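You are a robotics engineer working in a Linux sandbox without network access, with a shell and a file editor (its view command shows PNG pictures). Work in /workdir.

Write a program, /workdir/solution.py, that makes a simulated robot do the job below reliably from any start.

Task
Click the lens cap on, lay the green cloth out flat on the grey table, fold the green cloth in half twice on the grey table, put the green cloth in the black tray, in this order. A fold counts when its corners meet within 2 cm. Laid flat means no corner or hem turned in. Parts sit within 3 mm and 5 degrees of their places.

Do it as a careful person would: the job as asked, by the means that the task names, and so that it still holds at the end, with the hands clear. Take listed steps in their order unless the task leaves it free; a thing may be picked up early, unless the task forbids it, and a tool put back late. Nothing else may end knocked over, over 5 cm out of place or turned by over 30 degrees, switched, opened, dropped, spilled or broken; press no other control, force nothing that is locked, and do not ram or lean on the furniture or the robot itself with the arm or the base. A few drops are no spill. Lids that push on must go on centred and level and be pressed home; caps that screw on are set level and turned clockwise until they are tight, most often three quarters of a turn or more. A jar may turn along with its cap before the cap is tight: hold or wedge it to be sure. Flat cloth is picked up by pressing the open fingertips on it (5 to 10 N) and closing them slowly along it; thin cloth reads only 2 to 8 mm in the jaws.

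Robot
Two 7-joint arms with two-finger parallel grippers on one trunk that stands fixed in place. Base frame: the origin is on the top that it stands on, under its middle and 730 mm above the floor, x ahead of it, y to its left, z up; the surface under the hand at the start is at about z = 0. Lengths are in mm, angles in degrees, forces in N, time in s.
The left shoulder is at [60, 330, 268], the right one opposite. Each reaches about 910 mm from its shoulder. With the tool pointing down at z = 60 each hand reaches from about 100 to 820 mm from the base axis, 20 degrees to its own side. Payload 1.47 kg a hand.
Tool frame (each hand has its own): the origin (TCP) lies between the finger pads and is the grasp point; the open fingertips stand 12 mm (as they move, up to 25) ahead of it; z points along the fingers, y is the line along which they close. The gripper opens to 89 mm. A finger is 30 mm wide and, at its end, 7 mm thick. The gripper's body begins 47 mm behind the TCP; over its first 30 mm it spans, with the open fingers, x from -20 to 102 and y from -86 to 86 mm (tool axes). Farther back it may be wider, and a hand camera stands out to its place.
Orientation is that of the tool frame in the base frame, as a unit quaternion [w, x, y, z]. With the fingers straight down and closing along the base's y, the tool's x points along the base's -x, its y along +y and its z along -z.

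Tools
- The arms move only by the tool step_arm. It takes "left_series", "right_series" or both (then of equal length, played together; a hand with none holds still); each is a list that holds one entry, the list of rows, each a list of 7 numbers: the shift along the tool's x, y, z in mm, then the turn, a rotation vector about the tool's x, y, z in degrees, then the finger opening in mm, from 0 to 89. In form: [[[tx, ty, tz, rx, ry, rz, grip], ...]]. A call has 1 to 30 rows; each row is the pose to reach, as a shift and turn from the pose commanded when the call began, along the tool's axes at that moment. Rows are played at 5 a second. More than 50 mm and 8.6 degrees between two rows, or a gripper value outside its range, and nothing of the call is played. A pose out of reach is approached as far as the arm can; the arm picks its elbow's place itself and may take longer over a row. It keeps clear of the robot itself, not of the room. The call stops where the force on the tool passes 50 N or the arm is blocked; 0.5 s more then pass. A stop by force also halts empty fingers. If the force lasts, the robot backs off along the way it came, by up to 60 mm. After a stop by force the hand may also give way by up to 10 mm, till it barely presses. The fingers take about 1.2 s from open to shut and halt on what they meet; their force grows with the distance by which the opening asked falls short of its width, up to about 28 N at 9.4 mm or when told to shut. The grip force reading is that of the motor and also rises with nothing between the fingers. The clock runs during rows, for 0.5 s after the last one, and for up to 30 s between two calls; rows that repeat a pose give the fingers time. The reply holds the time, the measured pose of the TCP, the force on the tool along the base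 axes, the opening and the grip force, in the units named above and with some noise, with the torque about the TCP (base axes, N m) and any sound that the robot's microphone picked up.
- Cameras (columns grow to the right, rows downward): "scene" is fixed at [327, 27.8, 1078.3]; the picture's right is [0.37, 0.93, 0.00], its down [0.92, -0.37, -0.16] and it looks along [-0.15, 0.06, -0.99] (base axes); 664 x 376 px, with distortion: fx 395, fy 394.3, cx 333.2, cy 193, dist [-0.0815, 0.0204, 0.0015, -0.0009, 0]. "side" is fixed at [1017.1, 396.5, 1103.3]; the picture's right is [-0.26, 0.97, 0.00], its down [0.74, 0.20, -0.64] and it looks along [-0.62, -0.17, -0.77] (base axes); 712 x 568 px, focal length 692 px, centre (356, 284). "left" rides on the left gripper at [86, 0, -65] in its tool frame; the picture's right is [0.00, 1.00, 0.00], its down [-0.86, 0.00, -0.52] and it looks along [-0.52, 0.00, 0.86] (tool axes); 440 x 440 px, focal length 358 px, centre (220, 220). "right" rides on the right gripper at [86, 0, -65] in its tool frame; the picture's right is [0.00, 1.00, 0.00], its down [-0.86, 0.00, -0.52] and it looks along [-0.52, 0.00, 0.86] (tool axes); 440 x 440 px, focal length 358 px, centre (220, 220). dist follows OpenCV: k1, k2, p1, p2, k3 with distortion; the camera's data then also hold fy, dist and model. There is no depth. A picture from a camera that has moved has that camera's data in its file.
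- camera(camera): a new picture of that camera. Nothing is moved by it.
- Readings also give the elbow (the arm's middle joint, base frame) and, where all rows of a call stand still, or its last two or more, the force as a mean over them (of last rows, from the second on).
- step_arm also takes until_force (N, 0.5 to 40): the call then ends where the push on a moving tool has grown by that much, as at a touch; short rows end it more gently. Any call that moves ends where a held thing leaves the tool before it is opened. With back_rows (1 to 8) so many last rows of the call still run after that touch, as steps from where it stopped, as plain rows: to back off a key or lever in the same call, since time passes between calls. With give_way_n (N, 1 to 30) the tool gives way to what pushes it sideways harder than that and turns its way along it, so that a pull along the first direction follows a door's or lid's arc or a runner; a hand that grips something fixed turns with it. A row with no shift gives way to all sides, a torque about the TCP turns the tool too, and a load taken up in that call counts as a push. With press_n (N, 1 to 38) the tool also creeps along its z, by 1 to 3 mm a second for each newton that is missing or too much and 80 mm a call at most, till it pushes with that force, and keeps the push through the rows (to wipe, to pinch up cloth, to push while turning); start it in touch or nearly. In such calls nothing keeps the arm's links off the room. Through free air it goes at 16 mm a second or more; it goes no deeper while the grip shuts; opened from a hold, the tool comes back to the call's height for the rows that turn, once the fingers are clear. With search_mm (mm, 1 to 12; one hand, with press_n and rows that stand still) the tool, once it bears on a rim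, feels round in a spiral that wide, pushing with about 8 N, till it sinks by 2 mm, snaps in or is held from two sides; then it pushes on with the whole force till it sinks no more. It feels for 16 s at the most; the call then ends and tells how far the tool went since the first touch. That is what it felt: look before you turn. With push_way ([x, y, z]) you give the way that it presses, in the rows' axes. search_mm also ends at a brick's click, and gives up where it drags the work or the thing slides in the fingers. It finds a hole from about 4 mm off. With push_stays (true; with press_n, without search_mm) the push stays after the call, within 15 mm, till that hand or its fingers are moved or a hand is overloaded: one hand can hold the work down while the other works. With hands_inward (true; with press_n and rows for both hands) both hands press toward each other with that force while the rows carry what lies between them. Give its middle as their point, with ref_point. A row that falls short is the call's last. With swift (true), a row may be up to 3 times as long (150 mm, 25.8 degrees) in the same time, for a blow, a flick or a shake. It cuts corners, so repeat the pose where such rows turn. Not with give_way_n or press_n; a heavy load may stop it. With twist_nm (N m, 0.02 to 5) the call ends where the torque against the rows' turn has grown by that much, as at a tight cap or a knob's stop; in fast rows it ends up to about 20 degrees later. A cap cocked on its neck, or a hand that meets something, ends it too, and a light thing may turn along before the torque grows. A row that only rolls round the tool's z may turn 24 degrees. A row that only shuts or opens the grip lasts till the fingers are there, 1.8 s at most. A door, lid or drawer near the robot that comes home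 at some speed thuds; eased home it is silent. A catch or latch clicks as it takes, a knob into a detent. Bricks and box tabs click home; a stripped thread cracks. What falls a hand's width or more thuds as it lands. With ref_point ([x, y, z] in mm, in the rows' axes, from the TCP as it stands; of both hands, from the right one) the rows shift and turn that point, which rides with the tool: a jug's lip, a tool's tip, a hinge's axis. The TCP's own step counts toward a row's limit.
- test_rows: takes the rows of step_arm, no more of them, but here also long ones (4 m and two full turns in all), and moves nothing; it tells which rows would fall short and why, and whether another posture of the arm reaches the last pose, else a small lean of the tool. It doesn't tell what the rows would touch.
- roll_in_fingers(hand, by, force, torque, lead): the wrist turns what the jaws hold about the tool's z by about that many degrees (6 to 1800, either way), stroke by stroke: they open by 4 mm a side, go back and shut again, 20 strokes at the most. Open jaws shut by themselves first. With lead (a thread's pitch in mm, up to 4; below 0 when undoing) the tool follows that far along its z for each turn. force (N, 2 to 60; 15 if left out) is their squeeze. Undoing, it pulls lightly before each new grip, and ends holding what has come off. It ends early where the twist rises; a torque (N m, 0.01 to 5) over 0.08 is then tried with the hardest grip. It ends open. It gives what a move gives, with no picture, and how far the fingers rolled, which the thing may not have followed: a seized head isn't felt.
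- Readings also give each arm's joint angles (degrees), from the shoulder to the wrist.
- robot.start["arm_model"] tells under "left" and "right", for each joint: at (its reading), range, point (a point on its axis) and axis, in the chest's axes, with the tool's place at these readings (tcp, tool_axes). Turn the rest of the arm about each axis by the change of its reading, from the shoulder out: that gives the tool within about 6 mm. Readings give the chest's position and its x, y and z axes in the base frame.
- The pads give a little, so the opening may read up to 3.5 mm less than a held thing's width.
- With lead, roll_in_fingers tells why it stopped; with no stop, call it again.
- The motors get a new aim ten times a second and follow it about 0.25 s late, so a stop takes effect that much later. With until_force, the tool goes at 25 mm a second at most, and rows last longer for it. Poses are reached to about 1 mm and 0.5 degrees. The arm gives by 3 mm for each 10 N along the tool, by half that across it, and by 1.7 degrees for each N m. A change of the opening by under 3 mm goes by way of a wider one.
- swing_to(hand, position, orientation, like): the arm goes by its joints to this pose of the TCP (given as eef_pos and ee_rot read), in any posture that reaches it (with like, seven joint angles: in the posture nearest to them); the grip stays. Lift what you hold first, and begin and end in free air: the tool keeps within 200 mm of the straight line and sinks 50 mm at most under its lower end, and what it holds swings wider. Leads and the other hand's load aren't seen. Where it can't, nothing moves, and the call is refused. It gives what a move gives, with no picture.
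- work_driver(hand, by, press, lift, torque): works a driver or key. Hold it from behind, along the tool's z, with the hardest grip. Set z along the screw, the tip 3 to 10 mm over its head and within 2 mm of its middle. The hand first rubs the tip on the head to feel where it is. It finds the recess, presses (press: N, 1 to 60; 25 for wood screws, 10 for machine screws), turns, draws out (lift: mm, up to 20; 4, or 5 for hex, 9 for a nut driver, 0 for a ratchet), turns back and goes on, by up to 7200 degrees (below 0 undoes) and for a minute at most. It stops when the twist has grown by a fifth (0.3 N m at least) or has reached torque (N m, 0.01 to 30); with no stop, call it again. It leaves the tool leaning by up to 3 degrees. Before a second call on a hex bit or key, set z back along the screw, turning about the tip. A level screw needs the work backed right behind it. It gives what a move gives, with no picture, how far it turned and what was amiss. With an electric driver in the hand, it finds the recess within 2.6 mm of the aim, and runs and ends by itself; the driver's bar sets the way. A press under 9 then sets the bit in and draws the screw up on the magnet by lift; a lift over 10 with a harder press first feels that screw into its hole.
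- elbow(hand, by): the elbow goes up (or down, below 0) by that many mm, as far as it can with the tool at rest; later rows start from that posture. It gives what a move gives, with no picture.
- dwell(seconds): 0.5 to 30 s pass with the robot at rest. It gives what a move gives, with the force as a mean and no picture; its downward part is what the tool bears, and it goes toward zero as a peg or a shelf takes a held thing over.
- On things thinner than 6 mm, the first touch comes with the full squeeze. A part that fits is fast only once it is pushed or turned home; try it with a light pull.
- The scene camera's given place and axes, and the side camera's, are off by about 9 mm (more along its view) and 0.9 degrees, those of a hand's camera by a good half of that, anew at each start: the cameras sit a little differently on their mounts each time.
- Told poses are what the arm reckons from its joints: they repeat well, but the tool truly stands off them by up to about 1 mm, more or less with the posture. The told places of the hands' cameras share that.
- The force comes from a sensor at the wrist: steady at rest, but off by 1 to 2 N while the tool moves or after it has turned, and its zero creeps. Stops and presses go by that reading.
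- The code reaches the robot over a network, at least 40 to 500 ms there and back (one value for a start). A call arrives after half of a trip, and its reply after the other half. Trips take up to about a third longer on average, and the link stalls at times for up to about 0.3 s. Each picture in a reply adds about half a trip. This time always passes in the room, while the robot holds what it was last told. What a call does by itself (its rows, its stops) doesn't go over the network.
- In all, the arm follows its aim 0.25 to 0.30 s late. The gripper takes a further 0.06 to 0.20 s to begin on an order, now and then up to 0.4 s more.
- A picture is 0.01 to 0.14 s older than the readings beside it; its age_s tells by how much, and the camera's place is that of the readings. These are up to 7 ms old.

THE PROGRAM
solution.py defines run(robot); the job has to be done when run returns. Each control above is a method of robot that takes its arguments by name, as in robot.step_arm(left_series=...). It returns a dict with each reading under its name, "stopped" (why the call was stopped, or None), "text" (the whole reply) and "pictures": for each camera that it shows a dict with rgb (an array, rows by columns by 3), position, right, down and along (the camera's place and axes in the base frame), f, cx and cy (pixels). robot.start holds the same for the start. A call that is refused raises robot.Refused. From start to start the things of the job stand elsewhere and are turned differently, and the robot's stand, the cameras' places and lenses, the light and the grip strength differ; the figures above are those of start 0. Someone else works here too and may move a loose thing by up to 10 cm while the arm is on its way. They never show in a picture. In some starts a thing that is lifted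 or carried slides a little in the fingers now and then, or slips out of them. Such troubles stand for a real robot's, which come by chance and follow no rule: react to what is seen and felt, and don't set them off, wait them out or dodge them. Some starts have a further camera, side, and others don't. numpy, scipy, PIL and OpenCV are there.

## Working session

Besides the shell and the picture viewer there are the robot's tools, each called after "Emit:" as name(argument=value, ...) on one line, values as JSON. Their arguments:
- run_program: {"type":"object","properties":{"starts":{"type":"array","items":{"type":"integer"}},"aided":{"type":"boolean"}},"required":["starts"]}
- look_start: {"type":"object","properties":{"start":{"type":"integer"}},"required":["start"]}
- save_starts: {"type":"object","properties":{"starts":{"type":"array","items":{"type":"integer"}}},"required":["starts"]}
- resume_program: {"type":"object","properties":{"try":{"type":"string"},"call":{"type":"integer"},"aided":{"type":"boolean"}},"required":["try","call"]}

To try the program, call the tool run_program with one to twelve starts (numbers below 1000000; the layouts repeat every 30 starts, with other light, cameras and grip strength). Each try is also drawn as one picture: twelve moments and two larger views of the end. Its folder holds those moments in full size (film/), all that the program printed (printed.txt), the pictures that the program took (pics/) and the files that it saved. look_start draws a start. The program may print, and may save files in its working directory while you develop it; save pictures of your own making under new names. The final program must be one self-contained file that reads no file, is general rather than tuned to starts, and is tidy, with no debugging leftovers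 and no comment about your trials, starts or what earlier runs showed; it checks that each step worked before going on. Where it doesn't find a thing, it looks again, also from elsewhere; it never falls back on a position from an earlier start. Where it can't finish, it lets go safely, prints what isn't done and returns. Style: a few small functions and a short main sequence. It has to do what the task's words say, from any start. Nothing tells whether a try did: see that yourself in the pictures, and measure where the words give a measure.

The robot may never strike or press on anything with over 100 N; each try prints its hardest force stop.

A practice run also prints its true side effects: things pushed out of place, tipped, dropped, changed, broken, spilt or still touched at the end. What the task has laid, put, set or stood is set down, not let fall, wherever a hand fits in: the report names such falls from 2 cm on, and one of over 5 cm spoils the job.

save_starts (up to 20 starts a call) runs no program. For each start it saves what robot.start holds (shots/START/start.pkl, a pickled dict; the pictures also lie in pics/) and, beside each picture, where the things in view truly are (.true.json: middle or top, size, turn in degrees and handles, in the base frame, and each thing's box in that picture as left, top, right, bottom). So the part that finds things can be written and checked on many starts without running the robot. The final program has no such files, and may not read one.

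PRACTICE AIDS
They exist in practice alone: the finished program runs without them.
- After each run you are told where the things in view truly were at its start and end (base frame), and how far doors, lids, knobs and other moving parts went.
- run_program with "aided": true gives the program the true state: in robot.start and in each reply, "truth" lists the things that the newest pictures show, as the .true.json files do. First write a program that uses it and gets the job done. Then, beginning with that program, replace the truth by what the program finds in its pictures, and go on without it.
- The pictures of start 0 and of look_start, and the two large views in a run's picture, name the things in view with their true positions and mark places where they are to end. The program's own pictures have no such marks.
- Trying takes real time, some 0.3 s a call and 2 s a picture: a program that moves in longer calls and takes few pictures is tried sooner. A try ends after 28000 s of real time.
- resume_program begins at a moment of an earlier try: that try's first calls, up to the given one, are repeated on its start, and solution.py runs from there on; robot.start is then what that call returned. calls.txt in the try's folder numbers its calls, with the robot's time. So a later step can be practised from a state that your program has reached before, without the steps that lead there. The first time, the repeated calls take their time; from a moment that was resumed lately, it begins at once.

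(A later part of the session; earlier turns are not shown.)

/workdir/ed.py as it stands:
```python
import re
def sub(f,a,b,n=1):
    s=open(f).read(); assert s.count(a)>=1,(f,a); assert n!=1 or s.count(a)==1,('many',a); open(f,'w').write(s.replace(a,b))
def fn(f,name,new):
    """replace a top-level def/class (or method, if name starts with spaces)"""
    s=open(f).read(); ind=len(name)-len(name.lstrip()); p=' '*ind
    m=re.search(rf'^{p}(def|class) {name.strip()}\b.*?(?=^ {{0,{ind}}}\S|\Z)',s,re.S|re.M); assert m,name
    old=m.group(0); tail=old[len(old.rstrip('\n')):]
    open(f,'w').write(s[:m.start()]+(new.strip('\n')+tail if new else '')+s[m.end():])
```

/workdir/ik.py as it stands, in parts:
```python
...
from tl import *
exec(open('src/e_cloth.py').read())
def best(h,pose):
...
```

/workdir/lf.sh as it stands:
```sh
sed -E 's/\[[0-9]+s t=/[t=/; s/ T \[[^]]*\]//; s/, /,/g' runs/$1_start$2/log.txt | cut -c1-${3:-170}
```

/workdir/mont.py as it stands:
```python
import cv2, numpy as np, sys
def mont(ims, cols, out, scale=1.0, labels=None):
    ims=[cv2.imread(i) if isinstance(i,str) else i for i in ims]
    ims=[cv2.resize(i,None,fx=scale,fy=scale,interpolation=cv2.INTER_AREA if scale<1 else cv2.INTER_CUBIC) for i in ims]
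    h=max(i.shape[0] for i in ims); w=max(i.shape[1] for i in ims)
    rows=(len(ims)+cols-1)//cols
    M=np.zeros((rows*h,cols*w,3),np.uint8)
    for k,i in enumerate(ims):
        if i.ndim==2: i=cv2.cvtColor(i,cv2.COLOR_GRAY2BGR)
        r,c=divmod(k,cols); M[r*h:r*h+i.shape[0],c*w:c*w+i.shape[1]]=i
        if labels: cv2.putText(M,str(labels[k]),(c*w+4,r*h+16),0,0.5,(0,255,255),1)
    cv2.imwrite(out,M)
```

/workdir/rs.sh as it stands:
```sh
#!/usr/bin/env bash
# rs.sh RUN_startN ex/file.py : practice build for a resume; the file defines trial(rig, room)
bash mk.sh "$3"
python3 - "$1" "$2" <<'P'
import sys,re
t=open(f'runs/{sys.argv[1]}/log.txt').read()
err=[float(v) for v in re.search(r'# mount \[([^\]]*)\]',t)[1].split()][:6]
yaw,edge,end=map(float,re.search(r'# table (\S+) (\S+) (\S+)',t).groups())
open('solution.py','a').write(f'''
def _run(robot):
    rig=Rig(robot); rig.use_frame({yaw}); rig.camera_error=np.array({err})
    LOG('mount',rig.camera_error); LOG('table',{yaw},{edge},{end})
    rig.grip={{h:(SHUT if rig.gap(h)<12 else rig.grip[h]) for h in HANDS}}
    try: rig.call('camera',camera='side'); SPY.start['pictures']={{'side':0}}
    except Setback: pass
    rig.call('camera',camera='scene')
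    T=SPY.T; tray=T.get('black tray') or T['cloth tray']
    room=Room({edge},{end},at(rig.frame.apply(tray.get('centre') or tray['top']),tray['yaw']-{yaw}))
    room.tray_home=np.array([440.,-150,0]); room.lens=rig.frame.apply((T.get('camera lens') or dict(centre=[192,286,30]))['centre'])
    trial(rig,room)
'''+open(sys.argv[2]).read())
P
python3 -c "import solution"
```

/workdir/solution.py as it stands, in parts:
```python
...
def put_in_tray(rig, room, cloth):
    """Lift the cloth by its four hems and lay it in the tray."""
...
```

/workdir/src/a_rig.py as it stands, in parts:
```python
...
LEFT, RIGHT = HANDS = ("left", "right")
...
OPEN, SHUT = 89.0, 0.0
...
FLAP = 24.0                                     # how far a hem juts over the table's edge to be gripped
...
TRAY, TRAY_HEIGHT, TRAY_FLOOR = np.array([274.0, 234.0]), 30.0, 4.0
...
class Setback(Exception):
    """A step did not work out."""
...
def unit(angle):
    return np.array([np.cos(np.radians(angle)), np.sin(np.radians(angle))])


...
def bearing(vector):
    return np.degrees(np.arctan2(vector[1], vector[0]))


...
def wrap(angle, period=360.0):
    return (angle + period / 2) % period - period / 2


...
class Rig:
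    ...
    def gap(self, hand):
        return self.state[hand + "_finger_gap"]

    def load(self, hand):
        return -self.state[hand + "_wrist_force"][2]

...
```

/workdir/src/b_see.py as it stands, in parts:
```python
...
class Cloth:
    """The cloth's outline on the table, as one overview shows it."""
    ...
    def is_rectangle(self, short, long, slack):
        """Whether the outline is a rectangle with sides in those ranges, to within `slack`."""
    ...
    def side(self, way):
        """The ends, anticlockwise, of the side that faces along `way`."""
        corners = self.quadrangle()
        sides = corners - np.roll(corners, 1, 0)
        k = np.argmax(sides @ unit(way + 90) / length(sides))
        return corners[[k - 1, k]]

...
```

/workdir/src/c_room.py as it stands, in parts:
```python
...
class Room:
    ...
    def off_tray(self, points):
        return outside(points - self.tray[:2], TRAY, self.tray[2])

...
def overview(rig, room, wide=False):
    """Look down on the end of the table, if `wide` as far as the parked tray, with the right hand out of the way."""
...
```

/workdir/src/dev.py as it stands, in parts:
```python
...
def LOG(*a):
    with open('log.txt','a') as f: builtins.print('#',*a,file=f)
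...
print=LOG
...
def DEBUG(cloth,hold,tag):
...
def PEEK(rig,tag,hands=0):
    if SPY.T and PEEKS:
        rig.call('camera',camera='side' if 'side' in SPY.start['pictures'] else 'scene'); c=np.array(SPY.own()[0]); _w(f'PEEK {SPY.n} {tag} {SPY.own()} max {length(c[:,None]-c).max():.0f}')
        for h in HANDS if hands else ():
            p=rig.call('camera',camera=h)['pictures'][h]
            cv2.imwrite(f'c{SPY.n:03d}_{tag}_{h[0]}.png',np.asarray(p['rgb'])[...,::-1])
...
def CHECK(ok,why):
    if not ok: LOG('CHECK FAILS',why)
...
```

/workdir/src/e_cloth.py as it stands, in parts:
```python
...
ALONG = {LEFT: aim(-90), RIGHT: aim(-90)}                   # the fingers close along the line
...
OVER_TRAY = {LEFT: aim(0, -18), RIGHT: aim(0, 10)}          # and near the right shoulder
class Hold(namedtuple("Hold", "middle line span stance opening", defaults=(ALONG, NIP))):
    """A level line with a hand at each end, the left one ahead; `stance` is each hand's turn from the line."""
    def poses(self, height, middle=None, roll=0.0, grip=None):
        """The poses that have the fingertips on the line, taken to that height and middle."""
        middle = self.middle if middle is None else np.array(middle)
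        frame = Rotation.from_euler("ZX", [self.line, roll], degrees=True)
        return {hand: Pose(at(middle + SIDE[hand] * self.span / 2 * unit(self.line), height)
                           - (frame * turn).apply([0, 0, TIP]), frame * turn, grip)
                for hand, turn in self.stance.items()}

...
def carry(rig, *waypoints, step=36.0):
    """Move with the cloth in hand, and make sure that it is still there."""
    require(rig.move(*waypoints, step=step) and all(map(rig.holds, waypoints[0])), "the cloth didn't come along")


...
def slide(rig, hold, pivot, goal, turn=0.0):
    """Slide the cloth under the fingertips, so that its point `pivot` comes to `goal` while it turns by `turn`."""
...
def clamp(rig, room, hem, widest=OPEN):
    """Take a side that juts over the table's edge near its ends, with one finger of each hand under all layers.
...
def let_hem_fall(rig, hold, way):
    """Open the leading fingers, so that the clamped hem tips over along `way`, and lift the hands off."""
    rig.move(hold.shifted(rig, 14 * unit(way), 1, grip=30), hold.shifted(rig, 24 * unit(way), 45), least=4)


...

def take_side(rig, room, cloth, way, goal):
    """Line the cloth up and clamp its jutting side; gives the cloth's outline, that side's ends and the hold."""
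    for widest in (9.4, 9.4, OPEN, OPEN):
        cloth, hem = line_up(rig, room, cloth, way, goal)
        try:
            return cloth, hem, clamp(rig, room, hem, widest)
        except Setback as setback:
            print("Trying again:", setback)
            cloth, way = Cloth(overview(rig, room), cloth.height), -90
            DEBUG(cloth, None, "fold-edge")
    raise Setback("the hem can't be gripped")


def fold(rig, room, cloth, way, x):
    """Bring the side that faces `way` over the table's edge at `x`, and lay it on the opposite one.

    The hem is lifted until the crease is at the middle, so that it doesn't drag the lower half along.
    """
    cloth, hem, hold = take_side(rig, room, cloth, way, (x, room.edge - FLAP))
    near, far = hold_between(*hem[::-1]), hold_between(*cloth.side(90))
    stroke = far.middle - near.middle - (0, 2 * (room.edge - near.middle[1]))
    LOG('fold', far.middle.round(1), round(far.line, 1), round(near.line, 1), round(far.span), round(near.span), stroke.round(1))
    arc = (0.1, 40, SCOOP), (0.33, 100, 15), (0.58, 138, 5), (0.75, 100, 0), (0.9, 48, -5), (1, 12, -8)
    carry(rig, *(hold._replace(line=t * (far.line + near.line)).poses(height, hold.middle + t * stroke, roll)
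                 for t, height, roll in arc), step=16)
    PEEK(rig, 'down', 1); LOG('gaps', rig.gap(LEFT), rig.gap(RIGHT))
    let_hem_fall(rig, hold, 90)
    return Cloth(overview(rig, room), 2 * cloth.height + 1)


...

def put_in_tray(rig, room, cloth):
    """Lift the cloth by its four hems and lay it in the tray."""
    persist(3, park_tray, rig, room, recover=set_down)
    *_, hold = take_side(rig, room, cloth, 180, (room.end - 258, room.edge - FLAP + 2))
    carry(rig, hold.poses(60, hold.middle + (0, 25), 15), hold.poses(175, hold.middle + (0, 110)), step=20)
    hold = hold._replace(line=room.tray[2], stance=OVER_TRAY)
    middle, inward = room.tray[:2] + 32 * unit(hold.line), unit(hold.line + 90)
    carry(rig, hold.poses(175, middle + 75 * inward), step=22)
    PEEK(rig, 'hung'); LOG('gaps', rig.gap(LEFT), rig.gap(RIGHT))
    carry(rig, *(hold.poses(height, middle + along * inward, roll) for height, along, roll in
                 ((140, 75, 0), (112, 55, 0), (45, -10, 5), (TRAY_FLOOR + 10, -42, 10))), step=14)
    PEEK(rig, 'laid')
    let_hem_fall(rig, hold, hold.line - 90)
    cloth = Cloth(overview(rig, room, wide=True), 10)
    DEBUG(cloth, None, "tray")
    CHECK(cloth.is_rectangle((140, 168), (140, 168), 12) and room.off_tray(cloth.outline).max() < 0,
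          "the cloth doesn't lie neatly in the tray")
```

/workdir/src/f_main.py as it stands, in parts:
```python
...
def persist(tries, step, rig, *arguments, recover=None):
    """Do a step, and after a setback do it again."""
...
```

```bash
cd /workdir; cat > rc.py <<'P'
import sys,glob,re
for run in sys.argv[1:]:
  for d in sorted(glob.glob(f'runs/{run}_start*')):
    L=open(d+'/log.txt').read().split('\n')
    o=[]
    for i,l in enumerate(L):
        m=re.match(r'CLOTH (\d+) t=(\d+) (fold1|fold2|tray) sp (\S+) \| (.*)',l)
        if m:
            e=re.search(r'\) \[(.*)\]',m[5]); e=e[1].split(', ') if e else ['?']*6
            r=next((x for x in L[i:i+3] if x.startswith('# rect')),'')
            o.append(f"{m[3]} {','.join(e[:2] if m[3]=='fold1' else e[-1:]):>5} sp{m[4]} {r[7:].replace(', ',',')}")
    print(d[5:].replace('start',''),' | '.join(o))
P
python3 rc.py 028 029 030 031 032 033 034 035
```

```text
028_4 fold1  7,16 sp0.49 [143,159,312,316] 7 6 | fold2    43 sp0.26 [153,155,160,173] 17 13
029_4 fold1   4,9 sp0.50 [153,156,309,318] 3 3 | fold2    14 sp0.25 [154,155,157,161] 4 3
030_4 tray    16 sp0.27 [153,161,162,166] 8 6
031_42 fold1  6,16 sp0.51  | fold2    17 sp0.25  | tray    16 sp0.27 [156,160,162,165] 8 6
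031_43 fold1   7,9 sp0.50  | fold2    10 sp0.25  | tray    19 sp0.26 [150,159,159,161] 5 4
031_44 fold1  4,20 sp0.50  | fold2    20 sp0.25  | tray    18 sp0.27 [160,161,162,164] 5 4
031_45 fold1 12,14 sp0.51  | fold2    17 sp0.26  | tray    19 sp0.27 [158,160,162,166] 4 4
031_46 fold1  6,15 sp0.50  | fold2    10 sp0.25  | tray    20 sp0.27 [160,160,163,165] 6 5
031_47 fold1 10,11 sp0.50  | fold2    10 sp0.25  | tray    16 sp0.27 [149,164,164,165] 8 6
031_48 
031_49 fold1   5,7 sp0.51  | fold2    12 sp0.26  | tray    11 sp0.27 [157,162,164,166] 6 4
031_50 fold1 11,14 sp0.50  | fold2    22 sp0.25  | tray    27 sp0.27 [161,163,163,163] 6 5
031_51 fold1   7,8 sp0.51  | fold2    20 sp0.26  | tray    34 sp0.27 [159,162,163,172] 20 15
031_52 fold1   6,7 sp0.50  | fold2    10 sp0.26  | tray    13 sp0.27 [159,159,160,167] 4 3
031_53 fold1  9,11 sp0.50  | fold2    19 sp0.26  | tray   117 sp0.24 [145,153,164,166] 44 33
032_4 fold1 23,27 sp0.54  | fold1 18,18 sp0.27 
033_4 fold1   6,7 sp0.50 [155,155,309,319] 5 4 | fold2     7 sp0.26 [157,158,159,160] 4 3
034_48 
034_54 fold1   5,7 sp0.51 [155,160,310,318] 4 4 | fold2    11 sp0.26 [157,158,158,159] 3 2 | tray    13 sp0.26 [155,158,162,164] 9 6
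034_55 fold1   3,6 sp0.51 [155,158,313,319] 5 4 | fold2    12 sp0.26 [157,158,159,160] 5 4 | tray     9 sp0.26 [149,157,160,167] 7 5
034_56 fold1   8,9 sp0.51 [154,158,310,319] 5 5 | fold2    17 sp0.25 [154,156,157,158] 4 2 | tray     9 sp0.27 [159,163,163,166] 6 4
034_57 fold1 10,10 sp0.51 [155,157,315,316] 7 5 | fold2    18 sp0.26 [156,156,160,160] 4 3 | tray    27 sp0.27 [139,162,168,176] 10 10
034_58 
034_59 fold1   4,6 sp0.51 [155,157,312,318] 5 5 | fold2    14 sp0.26 [156,158,158,161] 6 4 | tray    13 sp0.26 [154,159,163,163] 6 5
034_60 fold1   4,6 sp0.51 [154,157,310,320] 4 3 | fold2    12 sp0.26 [156,158,160,161] 7 5 | tray    17 sp0.27 [160,161,161,169] 6 4
034_63 fold1   2,4 sp0.50 [155,156,308,317] 4 2 | fold2    12 sp0.26 [155,158,158,158] 3 3 | tray    17 sp0.26 [157,158,162,164] 8 5
034_72 fold1  5,22 sp0.51 [157,159,310,318] 6 5 | fold2    13 sp0.25 [156,156,157,158] 5 4 | tray    14 sp0.27 [158,161,166,167] 7 5
034_73 
034_82 fold1  9,11 sp0.50 [153,155,311,315] 5 3 | fold2     7 sp0.25 [154,154,158,158] 5 3 | tray    18 sp0.24 [132,151,161,167] 9 8
035_4 fold1  8,12 sp0.51 [154,155,313,317] 3 3
```

```bash
cd /workdir; cat fc.py; python3 fc.py 034; python3 fc.py 031
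```

```text
# corner errors by layer: inward offsets (u: along fold-1 direction, v: along fold-2 direction), z
import sys,glob,re,numpy as np
np.set_printoptions(linewidth=220,suppress=True)
R={k:[] for k in('fold1','pre2','fold2','pre3','tray')}
for run in sys.argv[1].split(','):
  for d in sorted(glob.glob(f'runs/{run}_*')):
    order=None; prev=None
    for l in open(d+'/log.txt'):
        m=re.match(r'CLOTH \d+ \S+ (\S+).*\| \((\[\[.*\]\])',l)
        if not m: continue
        tag=m[1]; c=np.array(eval(m[2]),float)
        def add(k,c,U,V): e=c[order]-c[order[0]]; R[k].append((d[5:],np.r_[np.c_[e[:,:2]@U,e[:,:2]@V,e[:,2]][1:].ravel(),c[order[0],2],np.linalg.norm(c[:,None]-c,axis=-1).max()]))
        if tag=='fold1':
            o=np.argsort(prev[:,1]); b,a=sorted(o[:2],key=lambda i:prev[i,0]); B,A=sorted(o[2:],key=lambda i:prev[i,0]); order=[A,a,b,B]
            R[tag].append((d[5:],np.r_[(c[a]-c[A])[[1,0,2]],(c[b]-c[B])[[1,0,2]]*(1,-1,1),c[A,2],c[B,2]]))
        elif tag=='fold2' and order:
            p=prev; R['pre2'].append((d[5:],np.r_[(p[a]-p[A])*(-1,1,1),(p[b]-p[B])*(-1,-1,1),p[A,2],p[B,2]]))
            add(tag,c,(-1,0),(0,1))
        elif tag=='tray' and order: add('pre3',prev,(0,-1),(-1,0)); add(tag,c,(0,-1),(-1,0))
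        prev=c
for k in R:
    print(k,'(outward u, outward v, z):', 'a-A | b-B | zA zB' if k in('fold1','pre2') else 'a-A | b-A | B-A | zA max')
    X=np.array([x[1] for x in R[k]])
    for d,r in R[k]+[('median',np.median(X,0)),('sd',X.std(0))]:
        print(f'{d:13s}',' '.join(f'{v:4.0f}'+(' |' if i%3==2 else '') for i,v in enumerate(r)))
fold1 (outward u, outward v, z): a-A | b-B | zA zB
034_start54      7    2    0 |    2   -1    4 |    1    2
034_start55     -3    1    1 |    0   -4    4 |    1    1
034_start56      6    1    5 |   -2    1    9 |   12    2
034_start57     -8   -5    3 |    4   -2    9 |    1    8
034_start59      0   -4    2 |   -6   -2    1 |    1    5
034_start60     -3   -1    5 |    0   -3    2 |    1    2
034_start63     -3    1    2 |    1   -1    1 |    1    1
034_start72    -10   -8   18 |   -2    4    2 |    8    1
034_start82     -1    7    9 |   -1   -7    5 |    1    4
median          -3    1    3 |    0   -2    4 |    1    2
sd               5    4    5 |    3    3    3 |    4    2
pre2 (outward u, outward v, z): a-A | b-B | zA zB
034_start54      6    2    0 |    1   -2    2 |    1   -1
034_start55     -4    0    1 |   -1   -2    8 |    1   -4
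034_start56      6    0    4 |   -1    2    7 |   12   -4
034_start57     -6   -4    3 |    6   -0    5 |    1   -4
034_start59     -0   -5    2 |   -6   -1    2 |    1    2
034_start60     -4    0    5 |   -1   -2    7 |    1   -6
034_start63     -3    0    2 |    1    1    1 |    1   -8
034_start72    -10   -7   18 |   -3    4    1 |    8   -2
034_start82     -1    6    8 |    1   -5   14 |    1  -11
median          -3    0    3 |   -1   -1    5 |    1   -4
sd               5    4    5 |    3    2    4 |    4    4
fold2 (outward u, outward v, z): a-A | b-A | B-A | zA max
034_start54      5    3    1 |    7    1    5 |    8   -2    7 |    1   11
034_start55     -4    3    1 |    5    1    4 |    6    0    6 |    1   12
034_start56      3    4    3 |   -3    4    5 |    0   -3   17 |    3   17
034_start57     -9   -2    1 |   -5   12   12 |   -8    7   14 |    1   18
034_start59      1   -1    1 |    1    2    7 |    8   -1   11 |    1   14
034_start60     -4    1    1 |    3   -1    5 |    6   -5    5 |    1   12
034_start63     -2    1    1 |    3    4    9 |    3   -3   11 |    1   12
034_start72      6   -6    6 |   -1    5    5 |    3   -4    9 |    1   13
034_start82      0    4    2 |   -1    3    4 |    1    2    7 |    1    7
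median           0    1    1 |    1    3    5 |    3   -2    9 |    1   12
sd               5    3    2 |    4    3    3 |    5    3    4 |    1    3
pre3 (outward u, outward v, z): a-A | b-A | B-A | zA max
034_start54     10    3    3 |   14    0    8 |   16   -2    9 |   -8   18
034_start55     -4    1    1 |    5    2    2 |    8    1    4 |    0   12
034_start56      2    3    2 |    0    4    6 |    3   -2    9 |    1   10
034_start57     -8   -5    3 |   -2   11    8 |  -13    7   12 |    0   19
034_start59      1    0    1 |    3    4    9 |   11   -4   12 |   -1   17
034_start60     -3    3    3 |    4    0    6 |    9  -10    6 |   -2   18
034_start63     -1    1    5 |    5    3   10 |    7  -17   10 |   -5   21
034_start72      8   -8    5 |    2    3    5 |    6   -9    8 |    0   13
034_start82      2    6    5 |    2    5    7 |    5    3    8 |  -14   10
median           1    1    3 |    3    3    7 |    7   -2    9 |   -1   17
sd               5    4    2 |    4    3    2 |    8    7    2 |    5    4
tray (outward u, outward v, z): a-A | b-A | B-A | zA max
034_start54      2   -1    3 |    3    4    9 |    2    3   13 |    5   13
034_start55     -4    3    0 |    2    6    3 |    4    4    5 |    5    9
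034_start56      1    2    2 |   -1    2    5 |    0   -3    9 |   10    9
034_start57    -16   -4  -15 |  -12   11   -9 |  -26    4   -8 |   22   27
034_start59      0    0    2 |    2    3    7 |    6   -5   10 |    5   13
034_start60     -2    1    2 |    5   -1    6 |   10  -10    7 |    5   17
034_start63     -3    2    2 |    1    5    8 |    2  -12   10 |   13   17
034_start72      6   -6    7 |    1    4    5 |    5   -9   10 |    5   14
034_start82    -13   12    0 |  -13   11    3 |  -11    6    5 |    5   18
median          -2    1    2 |    1    4    5 |    2   -3    9 |    5   14
sd               7    5    6 |    6    4    5 |   10    7    6 |    6    5
fold1 (outward u, outward v, z): a-A | b-B | zA zB
031_start42    -15    0    4 |   -6   -2    1 |    1    4
031_start43     -9    1    2 |   -5   -3   -4 |    1   13
031_start44     -3   -2    2 |  -10   -5   16 |    1    2
031_start45    -14   -3    2 |   -3   -9    8 |    1    3
031_start46     -9    1   12 |   -4   -5    0 |    1    6
031_start47     -6    4    7 |   -6   -8    4 |    1    7
031_start49     -3    4    5 |   -2   -4    3 |    1    6
031_start50    -14   -3    0 |   -8   -1    7 |    8    9
031_start51     -8    0    0 |   -3   -3    6 |    9    2
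031_start52     -7    0    2 |    0   -1    6 |    1    2
031_start53     -1   -1    9 |  -11    2   -2 |    1    6
median          -8    0    2 |   -5   -3    4 |    1    6
sd               5    2    4 |    3    3    5 |    3    3
pre2 (outward u, outward v, z): a-A | b-B | zA zB
031_start42    -14    0    4 |   -7   -1    1 |    1    0
031_start43     -9    0    2 |   -5   -1   -5 |    1   14
031_start44     -3   -2    2 |  -11   -3   21 |    1   -3
031_start45    -15   -2    2 |   -4   -7    6 |    1   -2
031_start46     -9    1   12 |   -4   -4    4 |    1   -6
031_start47     -5    3    7 |   -8   -5    0 |    1    3
031_start49     -3    4    6 |   -3   -3    6 |    1    1
031_start50    -13   -4    1 |   -8   -0    6 |    8    9
031_start51     -8   -2    1 |   -3   -1    6 |    8   -3
031_start52     -4    0    6 |   -0    1    5 |    1   -3
031_start53     -2    0    9 |   -9    2   -4 |    1    7
median          -8    0    4 |   -5   -1    5 |    1    0
sd               4    2    3 |    3    3    7 |    3    6
fold2 (outward u, outward v, z): a-A | b-A | B-A | zA max
031_start42    -15    0    3 |   -7   -4    5 |    0   -8    6 |    1   17
031_start43    -10    2    2 |   -8    2    4 |    0    0    2 |    1   10
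031_start44     -2    0    2 |  -13   -1    4 |   -8  -12   14 |    1   20
031_start45    -16    5    0 |  -10    2    5 |   -6    2   10 |    1   17
031_start46     -7    3    6 |   -3    0    6 |    2    0    7 |    1   10
031_start47     -7    4    1 |   -8   -2    6 |    0   -3    4 |    1   10
031_start49     -4    6    1 |   -1   -2    5 |    3   -3    6 |    1   12
031_start50    -13   -3   -2 |  -13   -6    5 |    4  -15    4 |    6   22
031_start51     -7    2    0 |    4   -8    1 |    8  -11    5 |    6   20
031_start52     -6   -1    2 |    4   -1    1 |    3   -6    4 |    1   10
031_start53      0    0    6 |   -8    0    6 |    9   -9    6 |    1   19
median          -7    2    2 |   -8   -1    5 |    2   -6    6 |    1   17
sd               5    3    2 |    6    3    2 |    5    5    3 |    2    5
pre3 (outward u, outward v, z): a-A | b-A | B-A | zA max
031_start42    -13    0    9 |   -3   -5    8 |    2  -10    7 |   -8   18
031_start43     -4    2   14 |   -2    1   15 |    3   -1    9 |  -18   15
031_start44     -1    0    5 |   -5   -1   13 |    3  -12   20 |  -19   24
031_start45    -11    3   11 |   -3    1   17 |    3    1   20 |  -17   20
031_start46      2    5   19 |    6    2   18 |   11    1   17 |  -19   20
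031_start47     -4    5    7 |   -3   -2    9 |    6   -9    2 |  -10   18
031_start49      0    5    9 |    2   -3    9 |    5   -4    8 |  -14   10
031_start50    -14   -3    2 |  -12   -6    7 |    5  -17    3 |    0   24
031_start51     -3    0   12 |    6  -12    3 |   21  -29    5 |   -6   38
031_start52     -6   -2    4 |    4   -2    1 |    5   -7    4 |   -4   12
031_start53      7    0   15 |    0    1   18 |   12  -11   10 |  -18   19
median          -4    0    9 |   -2   -2    9 |    5   -9    8 |  -14   19
sd               6    3    5 |    5    4    6 |    5    8    6 |    6    7
tray (outward u, outward v, z): a-A | b-A | B-A | zA max
031_start42    -13    2    2 |   -5   -1    4 |    0   -6    6 |    6   16
031_start43     -3    8   12 |   -3    7   17 |    5    3   16 |    5   19
031_start44     -2    2    2 |   -5   -2    5 |   -1  -12   13 |    5   18
031_start45    -10    6  -10 |   -8    3    1 |    0    0    5 |   15   19
031_start46     -8    8   16 |   -6    6   17 |   -1    5   19 |    5   20
031_start47     -6    6    0 |   -6    0    4 |    5   -6   -1 |    6   16
031_start49     -3    5    2 |    0   -3    6 |    2   -4    7 |    5   11
031_start50    -16    3   -2 |  -16   -2    5 |    0  -18    3 |    9   27
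031_start51     -6    0    6 |    4  -11    0 |   15  -27    5 |    5   34
031_start52     -6    1    1 |    4   -1    0 |    4   -7    4 |    5   13
031_start53     -2   13    4 |  -50   21   17 |   63   46    0 |    5  117
median          -6    5    2 |   -5   -1    5 |    2   -6    5 |    5   19
sd               4    4    7 |   14    8    6 |   18   18    6 |    3   29
```

```bash
cd /workdir; ls old runs | head -150 | tr '\n' ' '; for r in $(ls -d runs/* | sed 's/_start.*//' | uniq); do f=$(ls ${r}_*/solution.py | head -1); python3 - $f <<'P'
import sys,re,hashlib
s=open(sys.argv[1]).read()
m=list(re.finditer(r'^def put_in_tray.*?(?=^\S)',s,re.S|re.M))
if m: print(sys.argv[1],hashlib.md5(m[-1][0].encode()).hexdigest()[:6],m[-1][0].split('\n')[1])
P
done
```

```text
old: src1 src2 src3 src4 src5 src6  runs: 003_start4 004_start4 005_start0 005_start14 005_start27 005_start8 006_start0 006_start1 006_start10 006_start13 006_start14 006_start15 006_start17 006_start2 006_start4 006_start6 006_start7 006_start9 007_start15 008_start15 009_start15 010_start15 011_start15 012_start0 012_start1 012_start12 012_start13 012_start15 012_start17 012_start2 012_start22 012_start3 012_start4 012_start5 012_start9 013_start0 013_start11 013_start13 013_start14 013_start15 013_start18 013_start2 013_start25 013_start28 013_start3 013_start4 013_start6 014_start0 014_start11 014_start14 014_start15 014_start16 014_start2 014_start22 014_start24 014_start25 014_start3 014_start6 014_start7 015_start1 015_start15 015_start19 015_start20 015_start21 015_start22 015_start23 015_start26 015_start29 015_start3 015_start5 015_start7 016_start10 016_start12 016_start15 016_start19 016_start20 016_start21 016_start23 016_start26 016_start29 016_start7 016_start8 016_start9 017_start1 017_start15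 017_start16 017_start19 017_start2 017_start24 017_start25 017_start3 017_start4 017_start5 017_start6 017_start7 018_start19 019_start19 020_start19 021_start19 022_start2 023_start2 024_start1 024_start15 024_start16 024_start19 024_start2 024_start24 024_start25 024_start3 024_start4 024_start5 024_start6 024_start7 025_start10 025_start12 025_start15 025_start2 025_start20 025_start21 025_start23 025_start26 025_start3 025_start7 025_start8 025_start9 026_start30 026_start31 026_start32 026_start33 026_start34 026_start35 026_start36 026_start37 026_start38 026_start39 026_start40 026_start41 027_start4 028_start4 029_start4 030_start4 runs/012_start0/solution.py 57866b     crease, hems = side_middles(cloth, 180)
runs/014_start0/solution.py beeac3     """Scoop the last crease up against a finger that pins the layers, and lay the cloth in the tray."""
runs/015_start1/solution.py beeac3     """Scoop the last crease up against a finger that pins the layers, and lay the cloth in the tray."""
runs/016_start10/solution.py beeac3     """Scoop the last crease up against a finger that pins the layers, and lay the cloth in the tray."""
runs/017_start1/solution.py 95b7c5     """Scoop the last crease up against a finger that pins the layers, and draw the cloth low over the tray's rim."""
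runs/018_start19/solution.py 95b7c5     """Scoop the last crease up against a finger that pins the layers, and draw the cloth low over the tray's rim."""
runs/019_start19/solution.py 95b7c5     """Scoop the last crease up against a finger that pins the layers, and draw the cloth low over the tray's rim."""
runs/020_start19/solution.py 95b7c5     """Scoop the last crease up against a finger that pins the layers, and draw the cloth low over the tray's rim."""
runs/021_start19/solution.py dccf38     """Lift the cloth by its four hems and lay it in the tray."""
runs/022_start2/solution.py dccf38     """Lift the cloth by its four hems and lay it in the tray."""
runs/023_start2/solution.py dccf38     """Lift the cloth by its four hems and lay it in the tray."""
runs/024_start1/solution.py 1fc57d     """Lift the cloth by its four hems and lay it in the tray."""
runs/025_start10/solution.py 1fc57d     """Lift the cloth by its four hems and lay it in the tray."""
runs/026_start30/solution.py e2df3f     """Lift the cloth by its four hems and lay it in the tray."""
runs/027_start4/solution.py e2df3f     """Lift the cloth by its four hems and lay it in the tray."""
runs/028_start4/solution.py e2df3f     """Lift the cloth by its four hems and lay it in the tray."""
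runs/029_start4/solution.py e2df3f     """Lift the cloth by its four hems and lay it in the tray."""
runs/030_start4/solution.py e856e5     """Lift the cloth by its four hems and lay it in the tray."""
runs/031_start42/solution.py e856e5     """Lift the cloth by its four hems and lay it in the tray."""
runs/032_start4/solution.py e856e5     """Lift the cloth by its four hems and lay it in the tray."""
runs/033_start4/solution.py e856e5     """Lift the cloth by its four hems and lay it in the tray."""
runs/034_start48/solution.py 59e6e9     """Lift the cloth by its four hems and lay it in the tray."""
runs/035_start4/solution.py a1134d     """Lift the cloth by its four hems and lay it in the tray."""
```

```bash
cd /workdir; cp -r src old/src7; cat > p3.py <<'P'
from ed import *
f='src/e_cloth.py'
fn(f,'line_up','''
def line_up(rig, room, cloth, way, ends, goal):
    """Turn and slide the cloth until its side that faces `way` lies along the table's edge, its middle at `goal`.

    As a jutting hem droops, that side is reckoned from its `ends` in the cloth's frame. Gives the cloth and the side.
    """
    for tolerance in (3, 3.5, 4, 5, 6):
        origin, frame = cloth.frame(way)
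        hem, turn = origin + ends @ frame, wrap(-bearing((ends[1] - ends[0]) @ frame))
        LOG('edge', (hem - goal).round(1).tolist(), round(turn, 1))
        if abs(hem[:, 1] - goal[1]).max() < tolerance and abs(hem[:, 0].mean() - goal[0]) < 15:
            return cloth, hem
        if cloth.spread > 0.75:
            leading = 0.82 if goal[1] < hem[:, 1].mean() else 0.18
            hold = Hold(origin + leading * (hem.mean(0) - origin), -turn, 220)
        elif cloth.spread > 0.37:
            hold = Hold((origin + hem.mean(0)) / 2, 90 - turn, 210)
        else:
            hold = Hold((origin + hem.mean(0)) / 2, -turn, 0, {LEFT: ALONG[LEFT]}, 80)
        slide(rig, hold, hem.mean(0), goal, turn)
        cloth, way = Cloth(overview(rig, room), cloth.height), -90
        DEBUG(cloth, None, "fold-edge")
    raise Setback("the cloth won't come to the table's edge")
''')
fn(f,'take_side','''
def take_side(rig, room, cloth, way, x, widest=OPEN):
    """Let the side that faces `way` jut over the edge at `x` and clamp it; gives the cloth, that side and the hold."""
    origin, frame = cloth.frame(way)
    ends = (cloth.side(way) - origin) @ frame.T
    for flap, widest in ((FLAP, widest), (FLAP - 4, widest), (FLAP, OPEN), (FLAP + 4, OPEN)):
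        cloth, hem = line_up(rig, room, cloth, way, ends, (x, room.edge - flap))
        try:
            return cloth, hem, clamp(rig, room, hem, widest)
        except Setback as setback:
            print("Trying again:", setback)
            cloth, way = Cloth(overview(rig, room), cloth.height), -90
            DEBUG(cloth, None, "fold-edge")
    raise Setback("the hem can't be gripped")
''')
sub(f,"take_side(rig, room, cloth, way, (x, room.edge - FLAP))","take_side(rig, room, cloth, way, x, widest=9.4)")
fn(f,'put_in_tray','''
def put_in_tray(rig, room, cloth):
    """Lift the cloth by its last crease and draw it in over the tray's near wall."""
    persist(3, park_tray, rig, room, recover=set_down)
    *_, hold = take_side(rig, room, cloth, -90, room.end - 258)
    carry(rig, hold.poses(60, hold.middle + (0, 15), 15), hold.poses(195, hold.middle + (0, 70)), step=20)
    hold = hold._replace(line=room.tray[2], stance=OVER_TRAY)
    middle, inward = room.tray[:2] + 25 * unit(hold.line), unit(hold.line + 90)
    carry(rig, hold.poses(195, middle - 160 * inward), step=22)
    PEEK(rig, 'hung'); LOG('gaps', rig.gap(LEFT), rig.gap(RIGHT))
    carry(rig, *(hold.poses(height, middle + along * inward) for height, along in
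                 ((110, -160), (60, -90), (40, 20), (TRAY_FLOOR + 12, 62))), step=18)
    PEEK(rig, 'laid', 1)
    let_hem_fall(rig, hold, hold.line + 90)
    cloth = Cloth(overview(rig, room, wide=True), 10)
    DEBUG(cloth, None, "tray")
    CHECK(cloth.is_rectangle((140, 172), (140, 172), 12) and room.off_tray(cloth.outline).max() < 0,
          "the cloth doesn't lie neatly in the tray")
''')
P
python3 p3.py; cat ex/f3.py; bash rs.sh 024_start4 ex/f3.py
```

```text
def trial(rig,room):
    put_in_tray(rig,room,Cloth(overview(rig,room),11))
```

Emit:
resume_program(try="029_start4", call=196, aided=true)

```text
start 4: the program ran to its end; ended at 386 s after 39 calls; force stops 0; side effects: cloth tray was pushed out of place; picture: runs/036_start4/film.png
truly, at the start (base frame, mm): camera lens middle [246.0, 433.0, 30.0], turned 69.0 degrees; lens cap middle [188.0, 297.0, 8.0], turned 32.0 degrees; green cloth middle [453.0, 235.0, 29.0], its own corners [[377.0, 220.0, 5.0], [459.0, 240.0, 5.0], [584.0, 263.0, 1.0], [407.0, 258.0, 23.0]], 19% lying open; grey table top [-7.0, 35.0, 0.0], turned 45.0 degrees; cloth tray top [370.0, 137.0, 4.0], turned 52.0 degrees; black tray middle [370.0, 137.0, 15.0], turned 52.0 degrees
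truly, at the end (base frame, mm): camera lens middle [247.0, 433.0, 30.0], turned 69.0 degrees; lens cap middle [247.0, 433.0, 60.0], turned 75.0 degrees; green cloth middle [248.0, -57.0, 9.0], its own corners [[224.0, -154.0, 5.0], [246.0, -169.0, 9.0], [248.0, -169.0, 9.0], [244.0, -159.0, 5.0]], 27% lying open; grey table top [-7.0, 35.0, 0.0], turned 45.0 degrees; cloth tray top [249.0, -78.0, 4.0], turned 44.0 degrees; black tray middle [249.0, -78.0, 15.0], turned 44.0 degrees
```

```bash
cd /workdir; bash lf.sh 036 4 200 | grep -E '^(#|CLOTH|PEEK)|>>'; cat > mp.py <<'P'
# mp.py RUN START lo hi : montage of peek pictures (side/scene crop round the cloth, hand cameras, overviews)
import sys,glob,pickle,re
from mont import *
run,st,lo,hi=sys.argv[1],sys.argv[2],int(sys.argv[3]),int(sys.argv[4])
ims=[];names=[]
for f in sorted(glob.glob(f'runs/{run}_start{st}/p*.pkl')):
    n=int(re.search(r'p(\d+)_',f)[1])
    if not lo<=n<=hi: continue
    p,T,_=pickle.load(open(f,'rb')); im=cv2.imdecode(p['rgb'],1)[...,::-1]
    t=T.get('green cloth')
    if t and ('side' in f or 'scene' in f or p['position'][2]>400):
        c=np.array(t['centre'])-p['position']; z=c@p['along']; u=p['cx']+p['f']*(c@p['right'])/z; v=p['cy']+p['f']*(c@p['down'])/z
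        r=p['f']*(float(sys.argv[5]) if len(sys.argv)>5 else 150)/z
        M=np.array([[r/220,0,u-r],[0,r/220,v-r]]); im=cv2.warpAffine(np.ascontiguousarray(im),M,(440,440),flags=cv2.WARP_INVERSE_MAP|cv2.INTER_CUBIC)
    ims.append(np.ascontiguousarray(im)); names.append(f.split('/')[-1][:-4])
mont(ims,5,'v/a.png',0.75,names)
P
python3 mp.py 036 4 8 99
```

```text
# mount [ 1.02 -2.26  4.37 -0.21 -0.13  0.37]
# table 44.5 -322.0 657.0
# tray [ 124.9 -230.2    0. ] 0.52
# edge [[-95.4,163.2],[65.4,167.1]] -1.4
CLOTH 12 t=339 fold-edge sp 0.26 | ([[318,-199,13],[317,-190,7],[320,-187,7],[325,-191,10]],0.25,18.0) [4,7,9,11,11,14]
# edge [[-81.6,6.5],[79.2,6.7]] -0.1
CLOTH 19 t=350 fold-edge sp 0.25 | ([[320,-208,13],[318,-198,7],[321,-195,7],[327,-199,10]],0.26,18.0) [4,8,10,12,12,14]
# edge [[-80.1,-1.9],[80.7,-0.5]] -0.5
PEEK 22 under ([[320,-206,14],[318,-197,7],[322,-194,7],[327,-198,11]],0.25,17.0) max 14
PEEK 24 clamped ([[315,-218,13],[315,-206,7],[317,-203,7],[322,-208,10]],0.24,34.0) max 16
# gaps 10.0 9.5 F [-0.  0. -1.] [0. 0. 1.]
PEEK 29 hung ([[52,-379,84],[59,-388,70],[57,-387,62],[65,-380,68]],0.06,226.0) max 24
# gaps 10.0 4.0
PEEK 31 laid ([[50,-268,5],[54,-293,10],[55,-296,9],[61,-286,5]],0.23,48.0) max 29
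CLOTH 39 t=386 tray sp 0.28 | ([[49,-267,5],[54,-293,9],[56,-295,9],[60,-285,5]],0.27,24.0) [3,11,11,21,27,29]
# rect [159,165,166,172] 6 4
```

View /workdir/v/a.png

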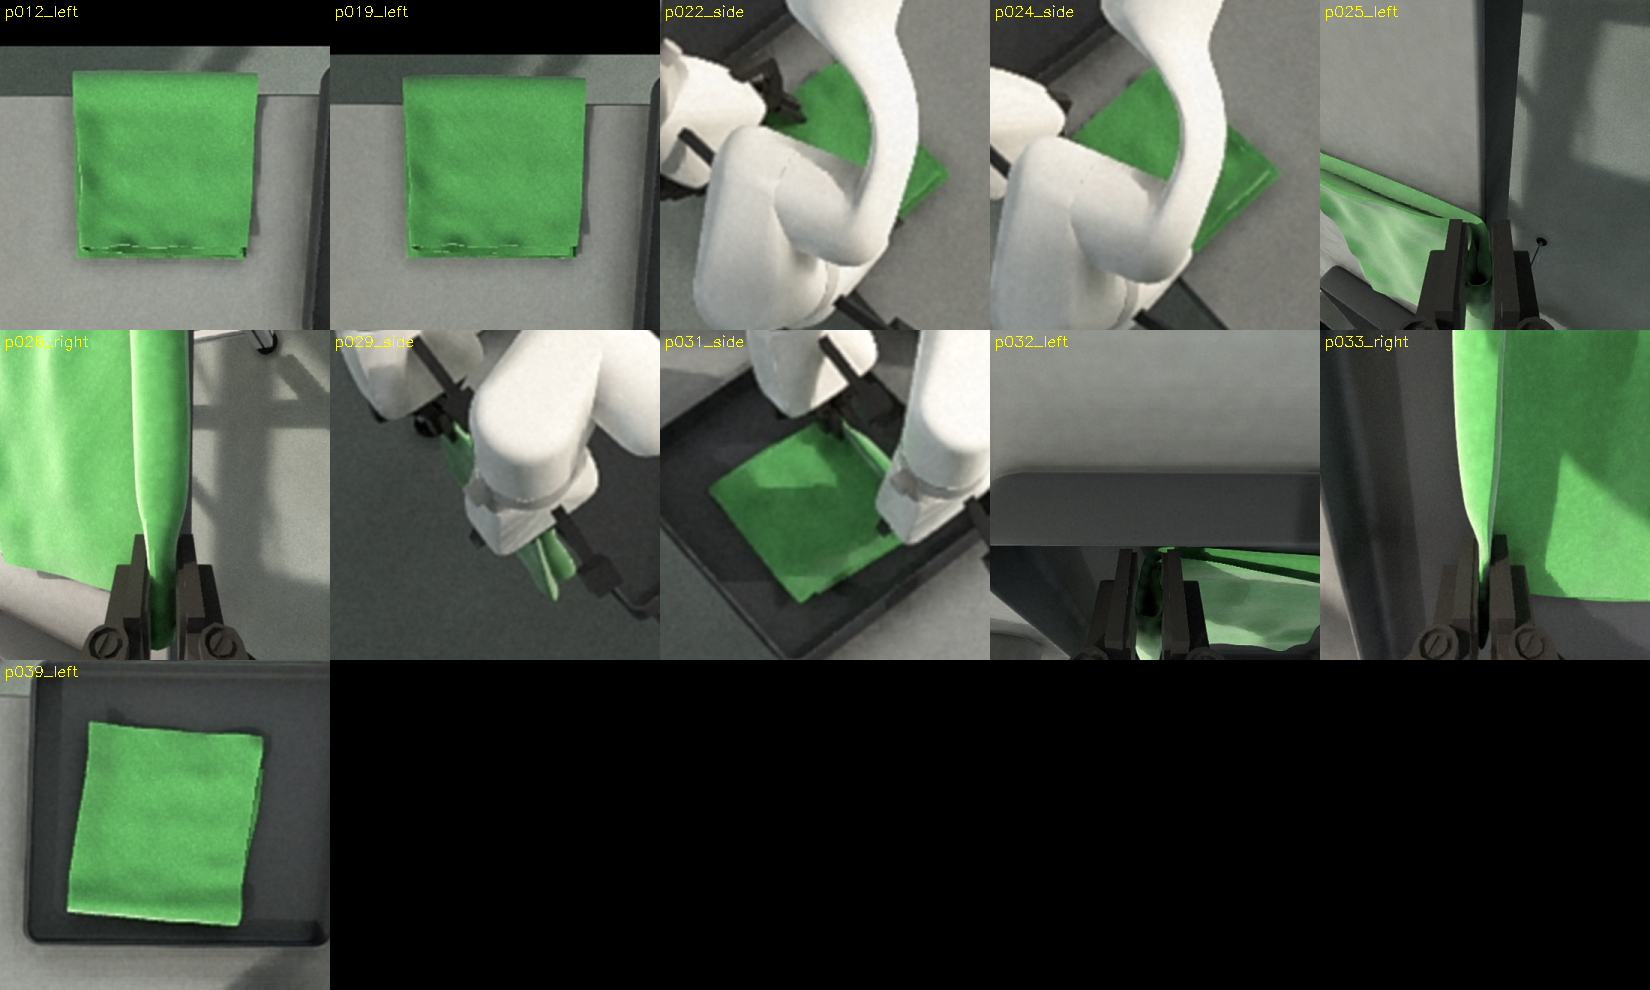

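```bash
cd /workdir; cat > p4.py <<'P'
from ed import *
f='src/e_cloth.py'
sub(f,"and draw it in over the tray's near wall.","and lay it in the tray the same way up.")
sub(f,"hold.poses(195, middle - 160 * inward)","hold.poses(195, middle + 92 * inward)")
sub(f,'''carry(rig, *(hold.poses(height, middle + along * inward) for height, along in
                 ((110, -160), (60, -90), (40, 20), (TRAY_FLOOR + 12, 62))), step=18)''','''carry(rig, *(hold.poses(height, middle + along * inward, roll) for height, along, roll in
                 ((145, 92, 0), (112, 58, 0), (50, -8, 5), (TRAY_FLOOR + 10, -60, 12))), step=14)''')
sub(f,"let_hem_fall(rig, hold, hold.line + 90)","let_hem_fall(rig, hold, hold.line - 90)")
P
python3 p4.py; bash rs.sh 024_start4 ex/f3.py
```

```text
(no output)
```

Emit:
resume_program(try="029_start4", call=196, aided=true)

```text
start 4: the program ran to its end; ended at 383 s after 39 calls; force stops 0; side effects: cloth tray was pushed out of place; picture: runs/037_start4/film.png
truly, at the start (base frame, mm): camera lens middle [246.0, 433.0, 30.0], turned 69.0 degrees; lens cap middle [188.0, 297.0, 8.0], turned 32.0 degrees; green cloth middle [453.0, 235.0, 29.0], its own corners [[377.0, 220.0, 5.0], [459.0, 240.0, 5.0], [584.0, 263.0, 1.0], [407.0, 258.0, 23.0]], 19% lying open; grey table top [-7.0, 35.0, 0.0], turned 45.0 degrees; cloth tray top [370.0, 137.0, 4.0], turned 52.0 degrees; black tray middle [370.0, 137.0, 15.0], turned 52.0 degrees
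truly, at the end (base frame, mm): camera lens middle [247.0, 433.0, 30.0], turned 69.0 degrees; lens cap middle [247.0, 433.0, 60.0], turned 75.0 degrees; green cloth middle [279.0, -51.0, 13.0], its own corners [[173.0, -78.0, 14.0], [172.0, -84.0, 15.0], [229.0, 13.0, 5.0], [221.0, 24.0, 5.0]], 29% lying open; grey table top [-7.0, 35.0, 0.0], turned 45.0 degrees; cloth tray top [249.0, -78.0, 4.0], turned 44.0 degrees; black tray middle [249.0, -78.0, 15.0], turned 44.0 degrees
```

```bash
cd /workdir; bash lf.sh 037 4 200 | grep -E '^(#|CLOTH|PEEK)|>>'; python3 mp.py 037 4 20 99
```

```text
# mount [ 1.02 -2.26  4.37 -0.21 -0.13  0.37]
# table 44.5 -322.0 657.0
# tray [ 124.9 -230.2    0. ] 0.51
# edge [[-95.4,163.2],[65.5,167.1]] -1.4
CLOTH 12 t=339 fold-edge sp 0.26 | ([[320,-199,13],[319,-190,7],[322,-187,7],[327,-192,10]],0.26,18.0) [4,8,9,10,11,14]
# edge [[-81.7,6.2],[79.2,5.1]] 0.4
CLOTH 19 t=349 fold-edge sp 0.25 | ([[320,-208,13],[318,-198,7],[322,-196,7],[327,-199,10]],0.26,18.0) [4,7,10,12,12,14]
# edge [[-80.4,-1.8],[80.5,-1.9]] 0.1
PEEK 22 under ([[320,-208,13],[318,-198,7],[322,-196,7],[327,-199,10]],0.26,16.0) max 14
PEEK 24 clamped ([[317,-218,13],[317,-205,7],[320,-204,7],[323,-209,11]],0.24,34.0) max 16
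# gaps 10.0 10.0 F [-0.  0. -1.] [0. 0. 1.]
PEEK 29 hung ([[66,-138,81],[82,-132,70],[182,-165,14],[163,-125,23]],0.1,224.0) max 137
# gaps 10.0 9.2
PEEK 31 laid ([[67,-177,13],[62,-181,15],[171,-153,5],[175,-139,5]],0.25,45.0) max 121
CLOTH 39 t=383 tray sp 0.30 | ([[67,-177,14],[62,-181,15],[171,-153,5],[173,-139,5]],0.29,33.0) [6,14,107,113,113,119]
# rect [150,157,199,199] 41 24
# CHECK FAILS the cloth doesn't lie neatly in the tray
```

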